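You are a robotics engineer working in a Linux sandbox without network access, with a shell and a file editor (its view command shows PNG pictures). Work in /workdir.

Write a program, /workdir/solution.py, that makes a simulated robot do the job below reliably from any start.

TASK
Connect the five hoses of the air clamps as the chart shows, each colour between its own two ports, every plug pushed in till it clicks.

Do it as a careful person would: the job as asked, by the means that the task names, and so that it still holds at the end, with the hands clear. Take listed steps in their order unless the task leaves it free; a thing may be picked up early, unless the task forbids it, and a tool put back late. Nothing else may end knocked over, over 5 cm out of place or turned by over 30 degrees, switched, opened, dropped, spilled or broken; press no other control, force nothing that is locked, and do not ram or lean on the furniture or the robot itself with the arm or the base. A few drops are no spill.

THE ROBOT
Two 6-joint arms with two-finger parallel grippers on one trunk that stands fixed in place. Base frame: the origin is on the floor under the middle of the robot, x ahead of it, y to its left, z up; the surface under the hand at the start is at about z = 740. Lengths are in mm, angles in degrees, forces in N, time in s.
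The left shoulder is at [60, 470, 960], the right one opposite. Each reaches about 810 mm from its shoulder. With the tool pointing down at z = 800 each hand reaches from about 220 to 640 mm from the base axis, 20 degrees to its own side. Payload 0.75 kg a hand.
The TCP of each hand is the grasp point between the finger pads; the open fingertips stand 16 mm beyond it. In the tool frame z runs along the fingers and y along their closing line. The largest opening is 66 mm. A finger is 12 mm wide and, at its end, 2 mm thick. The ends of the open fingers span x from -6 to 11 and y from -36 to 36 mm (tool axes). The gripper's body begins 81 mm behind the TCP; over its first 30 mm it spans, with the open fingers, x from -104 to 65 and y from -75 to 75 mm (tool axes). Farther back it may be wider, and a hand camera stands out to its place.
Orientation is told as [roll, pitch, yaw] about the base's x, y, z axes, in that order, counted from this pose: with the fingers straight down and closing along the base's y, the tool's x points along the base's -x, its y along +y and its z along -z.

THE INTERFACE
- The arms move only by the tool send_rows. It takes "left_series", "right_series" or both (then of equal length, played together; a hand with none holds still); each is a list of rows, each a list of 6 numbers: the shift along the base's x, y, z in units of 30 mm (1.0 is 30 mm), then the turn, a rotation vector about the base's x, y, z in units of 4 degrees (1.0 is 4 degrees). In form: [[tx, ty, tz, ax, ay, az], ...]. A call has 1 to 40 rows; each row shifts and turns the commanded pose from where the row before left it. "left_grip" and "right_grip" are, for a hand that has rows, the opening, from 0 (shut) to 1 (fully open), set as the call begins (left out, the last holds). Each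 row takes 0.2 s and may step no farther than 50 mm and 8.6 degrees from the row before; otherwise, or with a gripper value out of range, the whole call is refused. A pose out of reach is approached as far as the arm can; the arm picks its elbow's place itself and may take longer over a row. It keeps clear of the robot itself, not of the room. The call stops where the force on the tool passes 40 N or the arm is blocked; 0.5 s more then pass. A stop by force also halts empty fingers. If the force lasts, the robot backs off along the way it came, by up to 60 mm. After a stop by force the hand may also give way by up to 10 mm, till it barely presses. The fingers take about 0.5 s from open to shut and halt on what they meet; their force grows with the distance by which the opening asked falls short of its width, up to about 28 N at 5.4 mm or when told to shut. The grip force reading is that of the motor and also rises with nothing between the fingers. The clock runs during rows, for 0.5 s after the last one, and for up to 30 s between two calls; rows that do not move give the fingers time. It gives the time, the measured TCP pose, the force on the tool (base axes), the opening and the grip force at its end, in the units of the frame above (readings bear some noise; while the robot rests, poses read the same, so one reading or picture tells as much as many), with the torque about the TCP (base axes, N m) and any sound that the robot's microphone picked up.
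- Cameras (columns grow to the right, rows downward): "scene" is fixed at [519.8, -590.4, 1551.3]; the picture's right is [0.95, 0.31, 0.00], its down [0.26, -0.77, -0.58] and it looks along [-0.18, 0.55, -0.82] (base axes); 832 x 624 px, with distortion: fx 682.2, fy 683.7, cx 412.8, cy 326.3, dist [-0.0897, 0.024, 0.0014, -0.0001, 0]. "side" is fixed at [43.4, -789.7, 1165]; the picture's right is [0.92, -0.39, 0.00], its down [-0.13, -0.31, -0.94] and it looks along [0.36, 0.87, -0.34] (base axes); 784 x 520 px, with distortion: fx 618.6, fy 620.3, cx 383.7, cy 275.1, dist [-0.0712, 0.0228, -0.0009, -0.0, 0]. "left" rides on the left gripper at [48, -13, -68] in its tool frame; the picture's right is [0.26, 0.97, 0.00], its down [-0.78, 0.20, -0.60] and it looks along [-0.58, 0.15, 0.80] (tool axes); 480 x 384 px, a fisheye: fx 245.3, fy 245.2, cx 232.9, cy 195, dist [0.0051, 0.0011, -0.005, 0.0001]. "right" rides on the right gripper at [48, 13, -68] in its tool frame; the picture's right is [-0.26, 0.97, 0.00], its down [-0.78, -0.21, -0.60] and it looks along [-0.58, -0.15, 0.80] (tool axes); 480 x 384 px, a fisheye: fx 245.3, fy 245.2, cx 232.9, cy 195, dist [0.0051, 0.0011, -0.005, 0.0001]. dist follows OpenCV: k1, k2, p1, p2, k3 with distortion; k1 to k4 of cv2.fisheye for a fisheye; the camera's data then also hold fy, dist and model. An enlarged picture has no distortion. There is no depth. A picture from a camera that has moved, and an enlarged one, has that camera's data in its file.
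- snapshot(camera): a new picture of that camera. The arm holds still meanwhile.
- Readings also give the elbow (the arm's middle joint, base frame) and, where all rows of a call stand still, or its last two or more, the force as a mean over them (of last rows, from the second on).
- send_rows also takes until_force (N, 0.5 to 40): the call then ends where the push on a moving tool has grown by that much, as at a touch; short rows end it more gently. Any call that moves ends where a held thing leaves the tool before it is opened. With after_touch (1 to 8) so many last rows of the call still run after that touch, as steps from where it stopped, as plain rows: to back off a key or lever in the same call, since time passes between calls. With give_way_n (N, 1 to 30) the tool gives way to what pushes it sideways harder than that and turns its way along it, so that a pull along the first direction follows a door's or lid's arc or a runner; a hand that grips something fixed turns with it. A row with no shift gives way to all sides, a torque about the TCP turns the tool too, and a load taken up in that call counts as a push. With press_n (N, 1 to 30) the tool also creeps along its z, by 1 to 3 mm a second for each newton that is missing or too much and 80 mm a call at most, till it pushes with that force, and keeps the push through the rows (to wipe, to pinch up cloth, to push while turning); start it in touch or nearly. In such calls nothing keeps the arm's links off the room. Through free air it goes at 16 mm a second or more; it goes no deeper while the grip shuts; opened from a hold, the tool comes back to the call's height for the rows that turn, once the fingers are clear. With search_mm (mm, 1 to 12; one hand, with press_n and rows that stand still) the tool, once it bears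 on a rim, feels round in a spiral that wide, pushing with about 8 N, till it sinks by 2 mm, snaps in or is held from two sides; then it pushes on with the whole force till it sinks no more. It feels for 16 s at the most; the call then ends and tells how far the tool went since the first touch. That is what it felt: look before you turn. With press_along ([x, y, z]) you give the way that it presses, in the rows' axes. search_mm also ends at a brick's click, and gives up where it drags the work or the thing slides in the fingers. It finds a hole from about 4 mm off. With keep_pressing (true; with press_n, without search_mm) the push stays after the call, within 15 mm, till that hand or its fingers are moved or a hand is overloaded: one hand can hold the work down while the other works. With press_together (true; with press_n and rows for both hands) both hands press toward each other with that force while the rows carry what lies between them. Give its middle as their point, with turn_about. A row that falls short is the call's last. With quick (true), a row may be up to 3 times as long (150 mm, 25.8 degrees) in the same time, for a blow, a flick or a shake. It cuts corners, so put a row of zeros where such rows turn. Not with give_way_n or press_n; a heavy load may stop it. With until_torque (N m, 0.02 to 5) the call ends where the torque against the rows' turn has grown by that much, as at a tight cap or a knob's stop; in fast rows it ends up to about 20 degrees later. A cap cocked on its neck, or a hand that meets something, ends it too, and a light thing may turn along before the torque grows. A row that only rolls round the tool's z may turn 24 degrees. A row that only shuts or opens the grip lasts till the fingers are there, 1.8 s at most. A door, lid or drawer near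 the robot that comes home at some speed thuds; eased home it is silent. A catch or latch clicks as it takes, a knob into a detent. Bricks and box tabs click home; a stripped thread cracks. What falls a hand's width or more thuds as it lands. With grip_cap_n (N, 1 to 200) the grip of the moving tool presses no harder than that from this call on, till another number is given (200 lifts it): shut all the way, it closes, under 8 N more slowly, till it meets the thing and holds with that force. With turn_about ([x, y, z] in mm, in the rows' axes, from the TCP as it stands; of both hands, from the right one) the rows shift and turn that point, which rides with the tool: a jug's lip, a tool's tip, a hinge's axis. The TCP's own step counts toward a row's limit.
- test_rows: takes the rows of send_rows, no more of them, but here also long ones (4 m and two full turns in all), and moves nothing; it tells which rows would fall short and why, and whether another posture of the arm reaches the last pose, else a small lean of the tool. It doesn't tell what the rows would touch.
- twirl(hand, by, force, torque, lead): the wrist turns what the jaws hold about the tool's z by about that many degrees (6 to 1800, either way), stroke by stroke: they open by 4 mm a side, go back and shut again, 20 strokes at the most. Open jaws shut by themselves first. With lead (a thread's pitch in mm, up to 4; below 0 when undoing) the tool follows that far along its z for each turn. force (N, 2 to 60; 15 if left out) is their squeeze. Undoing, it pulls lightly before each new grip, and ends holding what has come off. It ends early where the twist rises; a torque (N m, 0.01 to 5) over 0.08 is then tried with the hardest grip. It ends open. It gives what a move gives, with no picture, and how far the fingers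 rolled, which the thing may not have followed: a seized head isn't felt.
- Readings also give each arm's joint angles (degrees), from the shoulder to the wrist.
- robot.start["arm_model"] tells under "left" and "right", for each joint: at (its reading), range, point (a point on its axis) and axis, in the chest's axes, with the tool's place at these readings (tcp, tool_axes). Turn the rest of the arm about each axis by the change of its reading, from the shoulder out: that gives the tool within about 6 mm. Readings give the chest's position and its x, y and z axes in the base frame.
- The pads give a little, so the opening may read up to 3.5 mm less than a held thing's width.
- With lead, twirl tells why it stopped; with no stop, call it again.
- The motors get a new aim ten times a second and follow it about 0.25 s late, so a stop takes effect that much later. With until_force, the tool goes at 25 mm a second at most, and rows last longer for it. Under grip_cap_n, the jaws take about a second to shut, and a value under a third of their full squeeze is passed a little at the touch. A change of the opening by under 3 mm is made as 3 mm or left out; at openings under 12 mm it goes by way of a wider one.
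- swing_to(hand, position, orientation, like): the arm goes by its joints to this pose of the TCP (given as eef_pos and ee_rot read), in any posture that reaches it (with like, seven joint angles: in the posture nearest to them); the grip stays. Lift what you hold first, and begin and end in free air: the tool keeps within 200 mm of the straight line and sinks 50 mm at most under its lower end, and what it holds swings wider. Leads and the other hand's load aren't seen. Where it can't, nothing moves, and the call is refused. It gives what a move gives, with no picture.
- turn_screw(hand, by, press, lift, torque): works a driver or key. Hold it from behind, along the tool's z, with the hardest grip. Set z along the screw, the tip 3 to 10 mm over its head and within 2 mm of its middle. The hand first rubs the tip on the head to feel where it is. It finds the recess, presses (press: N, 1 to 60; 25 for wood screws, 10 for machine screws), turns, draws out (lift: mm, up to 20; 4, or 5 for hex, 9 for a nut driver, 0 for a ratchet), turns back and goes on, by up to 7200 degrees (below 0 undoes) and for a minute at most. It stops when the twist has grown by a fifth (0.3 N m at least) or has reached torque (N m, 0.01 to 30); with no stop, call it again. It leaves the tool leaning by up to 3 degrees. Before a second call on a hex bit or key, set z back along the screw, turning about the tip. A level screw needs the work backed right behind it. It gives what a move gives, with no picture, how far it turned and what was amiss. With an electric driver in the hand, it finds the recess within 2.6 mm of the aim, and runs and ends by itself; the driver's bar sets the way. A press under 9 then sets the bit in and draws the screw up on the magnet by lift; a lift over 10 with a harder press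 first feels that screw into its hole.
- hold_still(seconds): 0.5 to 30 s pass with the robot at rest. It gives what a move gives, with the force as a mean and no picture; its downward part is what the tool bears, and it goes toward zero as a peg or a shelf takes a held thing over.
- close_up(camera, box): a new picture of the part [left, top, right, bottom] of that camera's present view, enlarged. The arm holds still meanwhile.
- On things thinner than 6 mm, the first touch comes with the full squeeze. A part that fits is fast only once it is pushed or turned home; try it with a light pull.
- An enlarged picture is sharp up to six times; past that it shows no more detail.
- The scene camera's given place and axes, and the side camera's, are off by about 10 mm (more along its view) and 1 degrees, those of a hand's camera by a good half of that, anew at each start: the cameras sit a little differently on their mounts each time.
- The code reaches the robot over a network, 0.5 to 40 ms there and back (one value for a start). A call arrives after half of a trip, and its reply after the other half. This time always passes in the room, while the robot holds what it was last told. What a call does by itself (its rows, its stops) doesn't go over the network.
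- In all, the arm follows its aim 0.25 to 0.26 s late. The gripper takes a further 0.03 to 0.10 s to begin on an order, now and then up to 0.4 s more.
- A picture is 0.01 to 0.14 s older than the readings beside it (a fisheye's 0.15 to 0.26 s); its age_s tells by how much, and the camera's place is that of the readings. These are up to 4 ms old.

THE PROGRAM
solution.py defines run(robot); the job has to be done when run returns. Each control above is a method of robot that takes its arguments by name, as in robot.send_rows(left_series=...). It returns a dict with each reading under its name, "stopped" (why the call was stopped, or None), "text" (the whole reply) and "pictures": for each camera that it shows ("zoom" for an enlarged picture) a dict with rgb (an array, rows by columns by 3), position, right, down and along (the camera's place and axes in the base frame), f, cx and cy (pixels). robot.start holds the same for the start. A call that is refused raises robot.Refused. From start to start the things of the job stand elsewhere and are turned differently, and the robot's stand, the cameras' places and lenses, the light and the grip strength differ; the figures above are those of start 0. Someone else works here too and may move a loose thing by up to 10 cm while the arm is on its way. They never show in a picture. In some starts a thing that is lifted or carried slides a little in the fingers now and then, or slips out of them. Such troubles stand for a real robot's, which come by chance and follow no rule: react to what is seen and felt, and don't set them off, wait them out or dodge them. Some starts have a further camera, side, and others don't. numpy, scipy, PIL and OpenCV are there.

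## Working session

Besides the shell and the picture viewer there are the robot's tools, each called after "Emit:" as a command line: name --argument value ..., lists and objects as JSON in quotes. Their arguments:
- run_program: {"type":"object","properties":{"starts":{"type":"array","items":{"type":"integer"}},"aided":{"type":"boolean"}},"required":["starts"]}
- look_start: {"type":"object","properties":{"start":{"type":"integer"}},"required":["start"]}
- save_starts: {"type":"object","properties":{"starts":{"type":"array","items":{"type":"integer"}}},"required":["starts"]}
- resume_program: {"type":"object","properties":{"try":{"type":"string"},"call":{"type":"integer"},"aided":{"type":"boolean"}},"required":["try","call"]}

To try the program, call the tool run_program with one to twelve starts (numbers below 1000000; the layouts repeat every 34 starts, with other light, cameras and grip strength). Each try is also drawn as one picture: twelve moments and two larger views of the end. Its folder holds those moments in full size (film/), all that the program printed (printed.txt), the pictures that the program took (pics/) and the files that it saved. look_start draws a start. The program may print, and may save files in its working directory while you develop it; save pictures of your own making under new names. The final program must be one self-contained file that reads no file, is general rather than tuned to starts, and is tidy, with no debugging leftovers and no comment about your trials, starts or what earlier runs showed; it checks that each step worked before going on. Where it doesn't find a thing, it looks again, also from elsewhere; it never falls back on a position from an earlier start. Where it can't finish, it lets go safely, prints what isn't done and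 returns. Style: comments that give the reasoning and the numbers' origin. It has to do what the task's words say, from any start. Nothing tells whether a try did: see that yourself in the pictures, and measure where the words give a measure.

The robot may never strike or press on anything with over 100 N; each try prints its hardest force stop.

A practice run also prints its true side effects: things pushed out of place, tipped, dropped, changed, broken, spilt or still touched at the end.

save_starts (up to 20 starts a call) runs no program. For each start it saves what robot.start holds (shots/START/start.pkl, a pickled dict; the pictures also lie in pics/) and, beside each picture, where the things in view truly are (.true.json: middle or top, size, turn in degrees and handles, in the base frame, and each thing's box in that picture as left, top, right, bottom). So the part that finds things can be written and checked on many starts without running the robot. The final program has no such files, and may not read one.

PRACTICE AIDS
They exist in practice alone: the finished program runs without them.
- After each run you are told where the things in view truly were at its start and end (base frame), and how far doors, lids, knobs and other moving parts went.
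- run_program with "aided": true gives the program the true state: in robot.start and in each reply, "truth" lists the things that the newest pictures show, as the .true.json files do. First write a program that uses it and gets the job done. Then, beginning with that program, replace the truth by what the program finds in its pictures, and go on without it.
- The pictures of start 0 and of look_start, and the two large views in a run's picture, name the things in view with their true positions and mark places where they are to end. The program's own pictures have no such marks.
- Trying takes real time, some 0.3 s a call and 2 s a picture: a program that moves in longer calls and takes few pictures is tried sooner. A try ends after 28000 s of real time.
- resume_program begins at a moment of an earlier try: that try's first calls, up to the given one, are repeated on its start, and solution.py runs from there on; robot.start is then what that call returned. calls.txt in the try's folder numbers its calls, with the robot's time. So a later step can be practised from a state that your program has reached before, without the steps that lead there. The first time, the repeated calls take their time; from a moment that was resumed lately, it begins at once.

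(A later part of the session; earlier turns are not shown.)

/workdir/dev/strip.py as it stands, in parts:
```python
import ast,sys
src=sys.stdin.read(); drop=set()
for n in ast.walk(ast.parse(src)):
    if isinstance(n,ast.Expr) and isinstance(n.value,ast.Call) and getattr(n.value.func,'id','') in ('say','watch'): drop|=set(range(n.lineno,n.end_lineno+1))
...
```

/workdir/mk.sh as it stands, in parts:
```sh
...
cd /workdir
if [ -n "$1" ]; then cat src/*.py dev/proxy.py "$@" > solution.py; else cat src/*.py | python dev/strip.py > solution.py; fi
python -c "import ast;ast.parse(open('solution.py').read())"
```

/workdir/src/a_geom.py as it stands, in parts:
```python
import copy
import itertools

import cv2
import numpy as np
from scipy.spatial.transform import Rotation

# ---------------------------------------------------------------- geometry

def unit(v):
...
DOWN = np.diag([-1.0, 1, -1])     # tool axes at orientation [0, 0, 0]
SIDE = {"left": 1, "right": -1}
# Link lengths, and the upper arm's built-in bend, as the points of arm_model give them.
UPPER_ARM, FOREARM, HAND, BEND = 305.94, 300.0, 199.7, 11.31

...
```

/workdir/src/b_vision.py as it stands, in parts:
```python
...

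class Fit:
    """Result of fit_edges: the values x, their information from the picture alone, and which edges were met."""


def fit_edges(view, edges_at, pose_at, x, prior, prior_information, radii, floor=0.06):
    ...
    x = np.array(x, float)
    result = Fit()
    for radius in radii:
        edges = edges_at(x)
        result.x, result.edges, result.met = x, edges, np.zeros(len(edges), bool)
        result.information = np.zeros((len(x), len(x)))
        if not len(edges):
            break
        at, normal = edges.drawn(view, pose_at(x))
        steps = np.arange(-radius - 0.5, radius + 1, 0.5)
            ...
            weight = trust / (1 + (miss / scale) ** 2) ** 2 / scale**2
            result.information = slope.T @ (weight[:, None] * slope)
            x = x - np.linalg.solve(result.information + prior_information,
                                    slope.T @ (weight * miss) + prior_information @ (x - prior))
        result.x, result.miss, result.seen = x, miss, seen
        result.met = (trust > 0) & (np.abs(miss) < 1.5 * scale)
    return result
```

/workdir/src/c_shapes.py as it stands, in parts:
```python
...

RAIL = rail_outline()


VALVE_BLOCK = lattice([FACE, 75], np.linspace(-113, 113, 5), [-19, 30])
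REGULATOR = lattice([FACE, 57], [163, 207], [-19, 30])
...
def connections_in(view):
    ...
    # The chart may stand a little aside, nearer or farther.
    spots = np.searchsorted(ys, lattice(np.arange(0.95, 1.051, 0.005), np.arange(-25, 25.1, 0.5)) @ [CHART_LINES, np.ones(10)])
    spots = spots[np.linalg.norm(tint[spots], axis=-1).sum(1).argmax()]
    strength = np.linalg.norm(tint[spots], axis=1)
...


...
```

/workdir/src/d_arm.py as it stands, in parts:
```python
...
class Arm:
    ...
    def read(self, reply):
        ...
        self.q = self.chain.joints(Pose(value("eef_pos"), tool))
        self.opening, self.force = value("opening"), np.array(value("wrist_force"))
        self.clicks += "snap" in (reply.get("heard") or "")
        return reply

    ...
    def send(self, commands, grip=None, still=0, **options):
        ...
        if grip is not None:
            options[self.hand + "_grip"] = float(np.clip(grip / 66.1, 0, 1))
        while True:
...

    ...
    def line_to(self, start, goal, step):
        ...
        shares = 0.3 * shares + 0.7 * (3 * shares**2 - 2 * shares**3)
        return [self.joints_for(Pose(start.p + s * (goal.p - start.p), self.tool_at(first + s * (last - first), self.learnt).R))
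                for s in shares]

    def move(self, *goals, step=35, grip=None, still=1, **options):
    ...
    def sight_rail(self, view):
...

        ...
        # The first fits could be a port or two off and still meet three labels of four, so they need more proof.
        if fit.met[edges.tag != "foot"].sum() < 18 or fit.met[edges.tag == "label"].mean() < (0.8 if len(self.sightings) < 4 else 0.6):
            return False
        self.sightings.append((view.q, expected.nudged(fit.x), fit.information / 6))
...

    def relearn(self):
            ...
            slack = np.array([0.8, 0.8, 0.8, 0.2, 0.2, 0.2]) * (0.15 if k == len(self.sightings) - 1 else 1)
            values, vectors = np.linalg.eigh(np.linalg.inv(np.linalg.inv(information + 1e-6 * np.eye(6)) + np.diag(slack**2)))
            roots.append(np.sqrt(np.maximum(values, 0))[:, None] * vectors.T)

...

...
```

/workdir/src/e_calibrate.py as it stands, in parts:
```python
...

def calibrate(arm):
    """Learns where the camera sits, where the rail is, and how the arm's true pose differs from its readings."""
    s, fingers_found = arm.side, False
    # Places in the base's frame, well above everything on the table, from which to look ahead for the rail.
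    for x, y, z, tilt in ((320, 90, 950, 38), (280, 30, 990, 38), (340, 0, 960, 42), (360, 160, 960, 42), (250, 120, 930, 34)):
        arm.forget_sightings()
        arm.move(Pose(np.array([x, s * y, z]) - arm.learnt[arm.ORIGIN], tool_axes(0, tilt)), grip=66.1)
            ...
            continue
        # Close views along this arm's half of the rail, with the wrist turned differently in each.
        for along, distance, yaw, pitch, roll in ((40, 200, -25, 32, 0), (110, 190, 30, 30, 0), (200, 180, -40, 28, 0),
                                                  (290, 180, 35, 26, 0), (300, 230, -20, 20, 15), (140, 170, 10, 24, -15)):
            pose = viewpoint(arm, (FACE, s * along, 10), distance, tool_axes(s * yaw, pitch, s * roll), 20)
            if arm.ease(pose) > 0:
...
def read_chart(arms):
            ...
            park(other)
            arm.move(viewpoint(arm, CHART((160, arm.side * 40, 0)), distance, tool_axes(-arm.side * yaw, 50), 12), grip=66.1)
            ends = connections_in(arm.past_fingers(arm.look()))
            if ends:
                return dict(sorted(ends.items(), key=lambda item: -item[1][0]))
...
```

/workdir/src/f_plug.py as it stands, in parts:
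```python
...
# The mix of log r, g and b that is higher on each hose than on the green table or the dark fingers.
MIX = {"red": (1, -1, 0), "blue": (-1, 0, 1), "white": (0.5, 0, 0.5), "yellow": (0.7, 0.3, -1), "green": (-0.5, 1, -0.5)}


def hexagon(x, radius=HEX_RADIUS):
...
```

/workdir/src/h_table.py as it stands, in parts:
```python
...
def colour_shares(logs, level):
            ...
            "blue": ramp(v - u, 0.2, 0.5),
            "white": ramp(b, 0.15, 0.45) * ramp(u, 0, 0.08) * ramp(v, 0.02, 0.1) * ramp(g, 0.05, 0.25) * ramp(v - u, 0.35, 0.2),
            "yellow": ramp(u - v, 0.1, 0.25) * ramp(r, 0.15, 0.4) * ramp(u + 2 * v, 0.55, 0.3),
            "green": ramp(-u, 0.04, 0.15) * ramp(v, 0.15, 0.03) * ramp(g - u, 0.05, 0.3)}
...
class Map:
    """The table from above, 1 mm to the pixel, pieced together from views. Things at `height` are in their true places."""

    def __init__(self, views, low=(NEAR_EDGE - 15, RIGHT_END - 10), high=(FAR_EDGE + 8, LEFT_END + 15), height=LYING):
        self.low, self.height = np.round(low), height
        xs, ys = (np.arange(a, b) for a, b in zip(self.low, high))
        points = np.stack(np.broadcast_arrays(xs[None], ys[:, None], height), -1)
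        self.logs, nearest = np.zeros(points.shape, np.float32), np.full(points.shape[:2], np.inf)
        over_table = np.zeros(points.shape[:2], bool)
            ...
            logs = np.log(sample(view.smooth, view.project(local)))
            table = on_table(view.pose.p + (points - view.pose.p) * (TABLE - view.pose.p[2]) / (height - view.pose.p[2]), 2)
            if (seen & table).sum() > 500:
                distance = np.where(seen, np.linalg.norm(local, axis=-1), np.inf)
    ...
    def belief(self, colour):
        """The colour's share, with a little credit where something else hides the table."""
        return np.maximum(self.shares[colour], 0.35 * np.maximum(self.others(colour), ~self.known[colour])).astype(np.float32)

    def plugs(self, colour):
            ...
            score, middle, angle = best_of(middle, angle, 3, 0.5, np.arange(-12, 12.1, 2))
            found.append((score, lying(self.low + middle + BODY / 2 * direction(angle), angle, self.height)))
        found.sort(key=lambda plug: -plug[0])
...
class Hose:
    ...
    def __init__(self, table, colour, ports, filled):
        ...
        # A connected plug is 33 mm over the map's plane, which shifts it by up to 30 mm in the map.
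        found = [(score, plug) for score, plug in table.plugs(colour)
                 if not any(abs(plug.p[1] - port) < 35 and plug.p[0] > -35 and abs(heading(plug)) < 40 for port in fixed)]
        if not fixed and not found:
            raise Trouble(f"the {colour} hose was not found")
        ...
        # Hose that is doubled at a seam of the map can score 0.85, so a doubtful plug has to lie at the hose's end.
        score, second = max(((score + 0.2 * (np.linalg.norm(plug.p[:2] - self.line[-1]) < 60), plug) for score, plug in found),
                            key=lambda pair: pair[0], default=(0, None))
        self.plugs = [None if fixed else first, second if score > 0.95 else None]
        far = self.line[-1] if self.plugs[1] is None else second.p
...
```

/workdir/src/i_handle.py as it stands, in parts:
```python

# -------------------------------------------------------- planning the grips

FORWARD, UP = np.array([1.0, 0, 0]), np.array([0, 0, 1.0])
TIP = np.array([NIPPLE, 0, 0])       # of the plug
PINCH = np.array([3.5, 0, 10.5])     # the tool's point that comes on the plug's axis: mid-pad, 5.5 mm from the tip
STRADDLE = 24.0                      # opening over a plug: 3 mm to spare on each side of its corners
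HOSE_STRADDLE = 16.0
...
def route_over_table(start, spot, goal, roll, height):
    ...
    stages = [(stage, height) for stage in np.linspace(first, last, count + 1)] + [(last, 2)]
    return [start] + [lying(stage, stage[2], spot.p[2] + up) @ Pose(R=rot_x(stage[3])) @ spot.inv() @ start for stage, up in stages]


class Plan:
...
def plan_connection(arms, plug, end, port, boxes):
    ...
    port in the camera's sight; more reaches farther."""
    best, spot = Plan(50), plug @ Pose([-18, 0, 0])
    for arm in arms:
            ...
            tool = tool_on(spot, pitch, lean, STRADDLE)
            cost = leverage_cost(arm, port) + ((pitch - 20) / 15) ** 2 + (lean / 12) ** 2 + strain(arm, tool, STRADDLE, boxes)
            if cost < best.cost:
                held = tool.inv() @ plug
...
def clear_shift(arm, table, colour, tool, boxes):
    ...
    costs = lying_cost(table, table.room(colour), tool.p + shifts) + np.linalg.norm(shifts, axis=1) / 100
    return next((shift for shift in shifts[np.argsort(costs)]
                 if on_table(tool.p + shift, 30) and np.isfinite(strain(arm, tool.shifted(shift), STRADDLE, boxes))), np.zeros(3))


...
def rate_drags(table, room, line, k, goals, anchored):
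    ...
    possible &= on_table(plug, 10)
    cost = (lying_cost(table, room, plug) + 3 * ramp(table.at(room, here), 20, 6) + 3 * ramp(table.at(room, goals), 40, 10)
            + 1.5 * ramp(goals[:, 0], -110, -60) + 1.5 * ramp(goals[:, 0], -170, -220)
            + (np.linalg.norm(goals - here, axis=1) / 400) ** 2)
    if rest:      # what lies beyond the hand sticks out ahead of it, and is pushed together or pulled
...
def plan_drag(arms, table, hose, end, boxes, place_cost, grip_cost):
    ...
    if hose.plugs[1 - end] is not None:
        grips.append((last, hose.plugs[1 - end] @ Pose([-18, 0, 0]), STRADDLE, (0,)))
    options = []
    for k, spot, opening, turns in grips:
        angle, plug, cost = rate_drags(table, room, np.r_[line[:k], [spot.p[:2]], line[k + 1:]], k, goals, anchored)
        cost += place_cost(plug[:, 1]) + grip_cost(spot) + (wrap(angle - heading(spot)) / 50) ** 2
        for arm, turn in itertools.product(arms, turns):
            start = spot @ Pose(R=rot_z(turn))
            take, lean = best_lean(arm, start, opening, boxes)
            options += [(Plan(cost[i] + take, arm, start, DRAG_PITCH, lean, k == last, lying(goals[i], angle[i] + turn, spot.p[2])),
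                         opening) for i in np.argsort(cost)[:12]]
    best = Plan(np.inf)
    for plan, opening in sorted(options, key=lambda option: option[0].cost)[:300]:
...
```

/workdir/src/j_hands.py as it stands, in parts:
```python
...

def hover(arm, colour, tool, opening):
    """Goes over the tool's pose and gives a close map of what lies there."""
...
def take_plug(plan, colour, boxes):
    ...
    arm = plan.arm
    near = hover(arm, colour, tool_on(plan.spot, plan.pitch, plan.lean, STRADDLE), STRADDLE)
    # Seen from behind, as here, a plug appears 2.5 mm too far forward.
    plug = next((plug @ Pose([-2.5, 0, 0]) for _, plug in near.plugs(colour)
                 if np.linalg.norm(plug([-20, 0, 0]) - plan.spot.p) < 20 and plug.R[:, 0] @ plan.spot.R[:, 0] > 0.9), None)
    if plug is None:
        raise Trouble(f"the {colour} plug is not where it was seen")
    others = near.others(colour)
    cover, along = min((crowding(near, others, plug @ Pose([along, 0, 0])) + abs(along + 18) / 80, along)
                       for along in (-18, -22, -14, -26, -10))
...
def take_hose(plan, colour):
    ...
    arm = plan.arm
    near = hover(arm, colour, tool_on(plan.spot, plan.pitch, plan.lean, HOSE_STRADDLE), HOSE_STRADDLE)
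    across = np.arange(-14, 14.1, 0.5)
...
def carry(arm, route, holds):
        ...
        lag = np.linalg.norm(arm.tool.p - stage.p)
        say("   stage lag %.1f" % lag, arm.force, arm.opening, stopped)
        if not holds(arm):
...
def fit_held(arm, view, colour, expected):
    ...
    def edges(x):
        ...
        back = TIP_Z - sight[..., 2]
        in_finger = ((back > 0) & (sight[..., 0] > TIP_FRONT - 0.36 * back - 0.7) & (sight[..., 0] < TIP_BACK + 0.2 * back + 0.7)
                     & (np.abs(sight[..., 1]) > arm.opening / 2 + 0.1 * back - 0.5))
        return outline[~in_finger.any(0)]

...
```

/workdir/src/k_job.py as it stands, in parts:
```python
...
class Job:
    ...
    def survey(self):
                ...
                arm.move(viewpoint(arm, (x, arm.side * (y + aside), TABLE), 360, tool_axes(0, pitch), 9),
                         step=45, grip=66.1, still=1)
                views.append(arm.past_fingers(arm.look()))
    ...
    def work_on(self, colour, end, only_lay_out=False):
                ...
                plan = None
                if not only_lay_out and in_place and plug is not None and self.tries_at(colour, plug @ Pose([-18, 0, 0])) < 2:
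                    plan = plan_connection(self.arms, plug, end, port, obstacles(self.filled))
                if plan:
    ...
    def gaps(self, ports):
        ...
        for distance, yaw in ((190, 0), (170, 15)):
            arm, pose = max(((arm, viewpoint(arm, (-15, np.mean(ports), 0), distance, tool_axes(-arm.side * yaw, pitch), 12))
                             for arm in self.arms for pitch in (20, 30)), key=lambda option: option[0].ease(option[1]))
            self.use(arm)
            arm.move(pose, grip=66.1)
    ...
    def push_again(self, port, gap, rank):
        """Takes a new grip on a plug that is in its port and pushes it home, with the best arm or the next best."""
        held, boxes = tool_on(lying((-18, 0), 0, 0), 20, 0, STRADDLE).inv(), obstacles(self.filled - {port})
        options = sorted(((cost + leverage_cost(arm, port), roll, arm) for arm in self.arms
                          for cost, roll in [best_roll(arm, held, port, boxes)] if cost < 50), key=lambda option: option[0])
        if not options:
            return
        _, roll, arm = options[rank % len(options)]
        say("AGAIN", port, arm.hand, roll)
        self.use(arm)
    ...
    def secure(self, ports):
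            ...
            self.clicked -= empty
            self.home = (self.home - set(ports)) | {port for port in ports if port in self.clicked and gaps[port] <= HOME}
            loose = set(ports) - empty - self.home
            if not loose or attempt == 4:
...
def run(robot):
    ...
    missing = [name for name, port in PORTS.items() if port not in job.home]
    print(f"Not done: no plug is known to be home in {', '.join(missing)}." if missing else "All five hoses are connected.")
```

```bash
cd /workdir && cp -r src tmp/src_027 && python - <<'E'
import re
def sub(f,a,b):
    p='src/'+f; s=open(p).read(); assert s.count(a)==1,(f,a,s.count(a)); open(p,'w').write(s.replace(a,b))

sub('a_geom.py','import copy\nimport itertools\n','''"""Connects the five hoses of the air clamps as the chart behind the rail shows.

1. The arms' readings are some millimetres and degrees off, and a port forgives about 2 mm. So each hand's
   camera first learns its own place from the fingers, and its arm's errors from the rail's labels and rings.
2. A hand's camera reads from the chart which two ports each colour joins.
3. The hoses are connected from left to right, so that no finished loop lies in the way of the next. For each
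   end the table is surveyed anew; a plug that is covered, out of reach or badly placed is drawn clear first.
4. A plug is gripped by its body, measured in the fingers just before its port, and pushed ever harder until
   the click is heard.
5. In the end every port is checked by sight, and whatever is not home is done again.

Lengths are in mm, angles in degrees, forces in N.
"""

import copy
import itertools
from collections import namedtuple
''')
sub('a_geom.py','''from scipy.spatial.transform import Rotation

# ---''','''from scipy.spatial.transform import Rotation


# ---''')

sub('b_vision.py','''class Fit:
    """Result of fit_edges: the values x, their information from the picture alone, and which edges were met."""
''','''# The fitted values, their information from the picture alone, and which of the edges were met.
Fit = namedtuple("Fit", "x information met")
''')
sub('b_vision.py','''    result = Fit()
    for radius in radii:
        edges = edges_at(x)
        result.x, result.edges, result.met = x, edges, np.zeros(len(edges), bool)
        result.information = np.zeros((len(x), len(x)))
        if not len(edges):
            break
''','''    for radius in radii:
        edges = edges_at(x)
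        if not len(edges):
            return Fit(x, np.zeros((len(x), len(x))), np.zeros(1, bool))
''')
sub('b_vision.py','''            result.information = slope.T @ (weight[:, None] * slope)
            x = x - np.linalg.solve(result.information + prior_information,
                                    slope.T @ (weight * miss) + prior_information @ (x - prior))
        result.x, result.miss, result.seen = x, miss, seen
        result.met = (trust > 0) & (np.abs(miss) < 1.5 * scale)
    return result
''','''            information = slope.T @ (weight[:, None] * slope)
            x = x - np.linalg.solve(information + prior_information,
                                    slope.T @ (weight * miss) + prior_information @ (x - prior))
    return Fit(x, information, (trust > 0) & (np.abs(miss) < 1.5 * scale))
''')

sub('c_shapes.py','''RAIL = rail_outline()


VALVE_BLOCK''','''RAIL = rail_outline()
VALVE_BLOCK''')
sub('c_shapes.py','''    spots = np.searchsorted(ys, lattice(np.arange(0.95, 1.051, 0.005), np.arange(-25, 25.1, 0.5)) @ [CHART_LINES, np.ones(10)])
''','''    scales_and_shifts = lattice(np.arange(0.95, 1.051, 0.005), np.arange(-25, 25.1, 0.5))
    spots = np.searchsorted(ys, scales_and_shifts @ [CHART_LINES, np.ones(10)])
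''')

sub('d_arm.py','''        self.opening, self.force = value("opening"), np.array(value("wrist_force"))
''','''        self.opening = value("opening")
''')
sub('d_arm.py','''        return [self.joints_for(Pose(start.p + s * (goal.p - start.p), self.tool_at(first + s * (last - first), self.learnt).R))
                for s in shares]
''','''        return [self.joints_for(Pose(start.p + s * (goal.p - start.p),
                                     self.tool_at(first + s * (last - first), self.learnt).R)) for s in shares]
''')
sub('d_arm.py','''        if fit.met[edges.tag != "foot"].sum() < 18 or fit.met[edges.tag == "label"].mean() < (0.8 if len(self.sightings) < 4 else 0.6):
''','''        proof = 0.8 if len(self.sightings) < 4 else 0.6
        if fit.met[edges.tag != "foot"].sum() < 18 or fit.met[edges.tag == "label"].mean() < proof:
''')
sub('d_arm.py','''            values, vectors = np.linalg.eigh(np.linalg.inv(np.linalg.inv(information + 1e-6 * np.eye(6)) + np.diag(slack**2)))
''','''            doubt = np.linalg.inv(information + 1e-6 * np.eye(6)) + np.diag(slack**2)
            values, vectors = np.linalg.eigh(np.linalg.inv(doubt))
''')

sub('e_calibrate.py','''    # Places in the base's frame, well above everything on the table, from which to look ahead for the rail.
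    for x, y, z, tilt in ((320, 90, 950, 38), (280, 30, 990, 38), (340, 0, 960, 42), (360, 160, 960, 42), (250, 120, 930, 34)):
''','''    for x, y, z, tilt in LOOKOUTS:
''')
sub('e_calibrate.py','''        # Close views along this arm's half of the rail, with the wrist turned differently in each.
        for along, distance, yaw, pitch, roll in ((40, 200, -25, 32, 0), (110, 190, 30, 30, 0), (200, 180, -40, 28, 0),
                                                  (290, 180, 35, 26, 0), (300, 230, -20, 20, 15), (140, 170, 10, 24, -15)):
''','''        for along, distance, yaw, pitch, roll in RAIL_VIEWS:
''')
sub('e_calibrate.py','''def calibrate(arm):
''','''# Places (x, y, z, pitch) in the base's frame, well above everything on the table, from which to seek the rail.
LOOKOUTS = (320, 90, 950, 38), (280, 30, 990, 38), (340, 0, 960, 42), (360, 160, 960, 42), (250, 120, 930, 34)
# Close views (y, distance, yaw, pitch, roll) of an arm's half of the rail. The wrist is turned differently
# in each, which tells the joints' errors apart.
RAIL_VIEWS = ((40, 200, -25, 32, 0), (110, 190, 30, 30, 0), (200, 180, -40, 28, 0),
              (290, 180, 35, 26, 0), (300, 230, -20, 20, 15), (140, 170, 10, 24, -15))


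def calibrate(arm):
''')
sub('e_calibrate.py','''            arm.move(viewpoint(arm, CHART((160, arm.side * 40, 0)), distance, tool_axes(-arm.side * yaw, 50), 12), grip=66.1)
''','''            arm.move(viewpoint(arm, CHART((160, arm.side * 40, 0)), distance, tool_axes(-arm.side * yaw, 50), 12),
                     grip=OPEN)
''')
sub('f_plug.py','''MIX = {"red": (1, -1, 0), "blue": (-1, 0, 1), "white": (0.5, 0, 0.5), "yellow": (0.7, 0.3, -1), "green": (-0.5, 1, -0.5)}
''','''MIX = {"red": (1, -1, 0), "blue": (-1, 0, 1), "white": (0.5, 0, 0.5),
       "yellow": (0.7, 0.3, -1), "green": (-0.5, 1, -0.5)}
''')
sub('h_table.py','''            "white": ramp(b, 0.15, 0.45) * ramp(u, 0, 0.08) * ramp(v, 0.02, 0.1) * ramp(g, 0.05, 0.25) * ramp(v - u, 0.35, 0.2),
''','''            "white": (ramp(b, 0.15, 0.45) * ramp(g, 0.05, 0.25)
                      * ramp(u, 0, 0.08) * ramp(v, 0.02, 0.1) * ramp(v - u, 0.35, 0.2)),
''')
sub('h_table.py','''    """The table from above, 1 mm to the pixel, pieced together from views. Things at `height` are in their true places."""

    def __init__(self, views, low=(NEAR_EDGE - 15, RIGHT_END - 10), high=(FAR_EDGE + 8, LEFT_END + 15), height=LYING):
        self.low, self.height = np.round(low), height
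        xs, ys = (np.arange(a, b) for a, b in zip(self.low, high))
        points = np.stack(np.broadcast_arrays(xs[None], ys[:, None], height), -1)
''','''    """The table from above, 1 mm to the pixel, pieced together from views. Its plane runs through the lying plugs."""

    def __init__(self, views, low=(NEAR_EDGE - 15, RIGHT_END - 10), high=(FAR_EDGE + 8, LEFT_END + 15)):
        self.low = np.round(low)
        xs, ys = (np.arange(a, b) for a, b in zip(self.low, high))
        points = np.stack(np.broadcast_arrays(xs[None], ys[:, None], LYING), -1)
''')
sub('h_table.py','''            table = on_table(view.pose.p + (points - view.pose.p) * (TABLE - view.pose.p[2]) / (height - view.pose.p[2]), 2)
''','''            eye = view.pose.p
            table = on_table(eye + (points - eye) * (TABLE - eye[2]) / (LYING - eye[2]), 2)
''')
sub('h_table.py','''lying(self.low + middle + BODY / 2 * direction(angle), angle, self.height)''','''lying(self.low + middle + BODY / 2 * direction(angle), angle)''')
sub('h_table.py','''        return np.maximum(self.shares[colour], 0.35 * np.maximum(self.others(colour), ~self.known[colour])).astype(np.float32)
''','''        hidden = np.maximum(self.others(colour), ~self.known[colour])
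        return np.maximum(self.shares[colour], 0.35 * hidden).astype(np.float32)
''')
sub('h_table.py','''        found = [(score, plug) for score, plug in table.plugs(colour)
                 if not any(abs(plug.p[1] - port) < 35 and plug.p[0] > -35 and abs(heading(plug)) < 40 for port in fixed)]
''','''        found = [(score, plug) for score, plug in table.plugs(colour)
                 if plug.p[0] <= -35 or abs(heading(plug)) >= 40 or all(abs(plug.p[1] - port) >= 35 for port in fixed)]
''')
sub('h_table.py','''        score, second = max(((score + 0.2 * (np.linalg.norm(plug.p[:2] - self.line[-1]) < 60), plug) for score, plug in found),
                            key=lambda pair: pair[0], default=(0, None))
''','''        rated = [(score + 0.2 * (np.linalg.norm(plug.p[:2] - self.line[-1]) < 60), plug) for score, plug in found]
        score, second = max(rated, key=lambda pair: pair[0], default=(0, None))
''')
sub('i_handle.py','''    return [start] + [lying(stage, stage[2], spot.p[2] + up) @ Pose(R=rot_x(stage[3])) @ spot.inv() @ start for stage, up in stages]
''','''    return [start] + [lying(stage, stage[2], spot.p[2] + up) @ Pose(R=rot_x(stage[3])) @ spot.inv() @ start
                      for stage, up in stages]
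''')
sub('i_handle.py','''            cost = leverage_cost(arm, port) + ((pitch - 20) / 15) ** 2 + (lean / 12) ** 2 + strain(arm, tool, STRADDLE, boxes)
''','''            cost = (leverage_cost(arm, port) + ((pitch - 20) / 15) ** 2 + (lean / 12) ** 2
                    + strain(arm, tool, STRADDLE, boxes))
''')
sub('i_handle.py','''    return next((shift for shift in shifts[np.argsort(costs)]
                 if on_table(tool.p + shift, 30) and np.isfinite(strain(arm, tool.shifted(shift), STRADDLE, boxes))), np.zeros(3))
''','''    for shift in shifts[np.argsort(costs)]:
        if on_table(tool.p + shift, 30) and np.isfinite(strain(arm, tool.shifted(shift), STRADDLE, boxes)):
            return shift
    return np.zeros(3)
''')
sub('i_handle.py','''    cost = (lying_cost(table, room, plug) + 3 * ramp(table.at(room, here), 20, 6) + 3 * ramp(table.at(room, goals), 40, 10)
''','''    cost = (lying_cost(table, room, plug)
            + 3 * ramp(table.at(room, here), 20, 6) + 3 * ramp(table.at(room, goals), 40, 10)
''')
sub('i_handle.py','''            options += [(Plan(cost[i] + take, arm, start, DRAG_PITCH, lean, k == last, lying(goals[i], angle[i] + turn, spot.p[2])),
                         opening) for i in np.argsort(cost)[:12]]
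''','''            for i in np.argsort(cost)[:12]:
                goal = lying(goals[i], angle[i] + twist, spot.p[2])
                options.append((Plan(cost[i] + take, arm, start, DRAG_PITCH, lean, k == last, goal), opening))
''')
sub('i_handle.py','''    for k, spot, opening, turns in grips:''','''    for k, spot, opening, twists in grips:''')
sub('i_handle.py','''        for arm, turn in itertools.product(arms, turns):
            start = spot @ Pose(R=rot_z(turn))
''','''        for arm, twist in itertools.product(arms, twists):
            start = spot @ Pose(R=rot_z(twist))
''')
sub('j_hands.py','def hover(arm, colour, tool, opening):','def hover(arm, tool, opening):')
sub('j_hands.py','hover(arm, colour, tool_on(plan.spot, plan.pitch, plan.lean, STRADDLE)','hover(arm, tool_on(plan.spot, plan.pitch, plan.lean, STRADDLE)')
sub('j_hands.py','hover(arm, colour, tool_on(plan.spot, plan.pitch, plan.lean, HOSE','hover(arm, tool_on(plan.spot, plan.pitch, plan.lean, HOSE')
sub('j_hands.py','''    plug = next((plug @ Pose([-2.5, 0, 0]) for _, plug in near.plugs(colour)
                 if np.linalg.norm(plug([-20, 0, 0]) - plan.spot.p) < 20 and plug.R[:, 0] @ plan.spot.R[:, 0] > 0.9), None)
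    if plug is None:
        raise Trouble(f"the {colour} plug is not where it was seen")
    others = near.others(colour)
''','''    found = [plug for _, plug in near.plugs(colour)
             if np.linalg.norm(plug([-20, 0, 0]) - plan.spot.p) < 20 and plug.R[:, 0] @ plan.spot.R[:, 0] > 0.9]
    if not found:
        raise Trouble(f"the {colour} plug is not where it was seen")
    # Seen from behind, as here, a plug appears 2.5 mm too far forward.
    plug, others = found[0] @ Pose([-2.5, 0, 0]), near.others(colour)
''')
sub('j_hands.py','''    # Seen from behind, as here, a plug appears 2.5 mm too far forward.
    found =''','''    found =''')
sub('j_hands.py','''        in_finger = ((back > 0) & (sight[..., 0] > TIP_FRONT - 0.36 * back - 0.7) & (sight[..., 0] < TIP_BACK + 0.2 * back + 0.7)
                     & (np.abs(sight[..., 1]) > arm.opening / 2 + 0.1 * back - 0.5))
''','''        in_finger = ((back > 0) & (np.abs(sight[..., 1]) > arm.opening / 2 + 0.1 * back - 0.5)
                     & (sight[..., 0] > TIP_FRONT - 0.36 * back - 0.7) & (sight[..., 0] < TIP_BACK + 0.2 * back + 0.7))
''')
sub('j_hands.py','lag, arm.force, arm.opening','lag, np.array(arm.robot.last[arm.hand + "_wrist_force"]), arm.opening')
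sub('k_job.py','''                if not only_lay_out and in_place and plug is not None and self.tries_at(colour, plug @ Pose([-18, 0, 0])) < 2:
''','''                if not only_lay_out and in_place and plug is not None and self.tries_at(colour, plug @ GRIP_SPOT) < 2:
''')
sub('k_job.py','''            arm, pose = max(((arm, viewpoint(arm, (-15, np.mean(ports), 0), distance, tool_axes(-arm.side * yaw, pitch), 12))
                             for arm in self.arms for pitch in (20, 30)), key=lambda option: option[0].ease(option[1]))
''','''            options = [(arm, viewpoint(arm, (-15, np.mean(ports), 0), distance, tool_axes(-arm.side * yaw, pitch), 12))
                       for arm in self.arms for pitch in (20, 30)]
            arm, pose = max(options, key=lambda option: option[0].ease(option[1]))
''')
sub('k_job.py','''        held, boxes = tool_on(lying((-18, 0), 0, 0), 20, 0, STRADDLE).inv(), obstacles(self.filled - {port})
        options = sorted(((cost + leverage_cost(arm, port), roll, arm) for arm in self.arms
                          for cost, roll in [best_roll(arm, held, port, boxes)] if cost < 50), key=lambda option: option[0])
        if not options:
            return
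        _, roll, arm = options[rank % len(options)]
''','''        held, boxes = tool_on(GRIP_SPOT, 20, 0, STRADDLE).inv(), obstacles(self.filled - {port})
        options = [(cost + leverage_cost(arm, port), roll, arm) for arm in self.arms
                   for cost, roll in [best_roll(arm, held, port, boxes)] if cost < 50]
        if not options:
            return
        _, roll, arm = sorted(options, key=lambda option: option[0])[rank % len(options)]
''')
sub('k_job.py','''            self.home = (self.home - set(ports)) | {port for port in ports if port in self.clicked and gaps[port] <= HOME}
''','''            self.home -= set(ports)
            self.home |= {port for port in ports if port in self.clicked and gaps[port] <= HOME}
''')
sub('k_job.py','''    print(f"Not done: no plug is known to be home in {', '.join(missing)}." if missing else "All five hoses are connected.")
''','''    if missing:
        print(f"Not done: no plug is known to be home in {', '.join(missing)}.")
    else:
        print("All five hoses are connected.")
''')
sub('i_handle.py','''TIP = np.array([NIPPLE, 0, 0])       # of the plug
''','''TIP = np.array([NIPPLE, 0, 0])       # of the plug
GRIP_SPOT = Pose([-18, 0, 0])        # on the plug: far enough back that the fingers stay off the barrel
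''')
sub('i_handle.py','Plan(50), plug @ Pose([-18, 0, 0])','Plan(50), plug @ GRIP_SPOT')
sub('i_handle.py','hose.plugs[1 - end] @ Pose([-18, 0, 0])','hose.plugs[1 - end] @ GRIP_SPOT')
sub('a_geom.py','''SIDE = {"left": 1, "right": -1}
''','''SIDE = {"left": 1, "right": -1}
OPEN = 66.1                       # the gripper's largest opening, as it reads
''')
import glob
for f in glob.glob('src/*.py'):
    s=open(f).read(); s=s.replace('grip=66.1','grip=OPEN').replace('grip / 66.1','grip / OPEN'); open(f,'w').write(s)
E
grep -n "66\.1" src/*.py; ./mk.sh; awk '{ if (length>120) print FILENAME":"FNR": "length }' solution.py; grep -n "say(\|watch(\|brief(" solution.py; grep -n -i "trial\|start \|starts\|earlier run\|practice\|truth\|debug" solution.py
```

```text
src/a_geom.py:102:OPEN = 66.1                       # the gripper's largest opening, as it reads
551:        path, start = [], self.tool
554:            start = goal
845:    """The fixtures, and in these ports a plug and the start of its hose."""
1101:    yaw = outward + wrap(heading(start @ held) - outward)
1228:            start = spot @ Pose(R=rot_z(twist))
```

```bash
cd /workdir && python - <<'E'
p='src/i_handle.py'; s=open(p).read()
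a='''# -------------------------------------------------------- planning the grips

'''
assert s.count(a)==1
s=s.replace(a,'''# -------------------------------------------------------- planning the grips
# Options are compared by costs without a unit: 1 is a mild drawback, and 10 all but rules an option out.

''')
open(p,'w').write(s)
E
./mk.sh && sed -n 1,30p solution.py && python -c "
import importlib.util as u
s=u.spec_from_file_location('s','solution.py'); m=u.module_from_spec(s); s.loader.exec_module(m); print('ok')"; rm -rf __pycache__
```

```text
"""Connects the five hoses of the air clamps as the chart behind the rail shows.

1. The arms' readings are some millimetres and degrees off, and a port forgives about 2 mm. So each hand's
   camera first learns its own place from the fingers, and its arm's errors from the rail's labels and rings.
2. A hand's camera reads from the chart which two ports each colour joins.
3. The hoses are connected from left to right, so that no finished loop lies in the way of the next. For each
   end the table is surveyed anew; a plug that is covered, out of reach or badly placed is drawn clear first.
4. A plug is gripped by its body, measured in the fingers just before its port, and pushed ever harder until
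   the click is heard.
5. In the end every port is checked by sight, and whatever is not home is done again.

Lengths are in mm, angles in degrees, forces in N.
"""

import copy
import itertools
from collections import namedtuple

import cv2
import numpy as np
from scipy.spatial.transform import Rotation


# ---------------------------------------------------------------- geometry

def unit(v):
    return v / np.linalg.norm(v, axis=-1, keepdims=True)


def turn(vector):
ok
```

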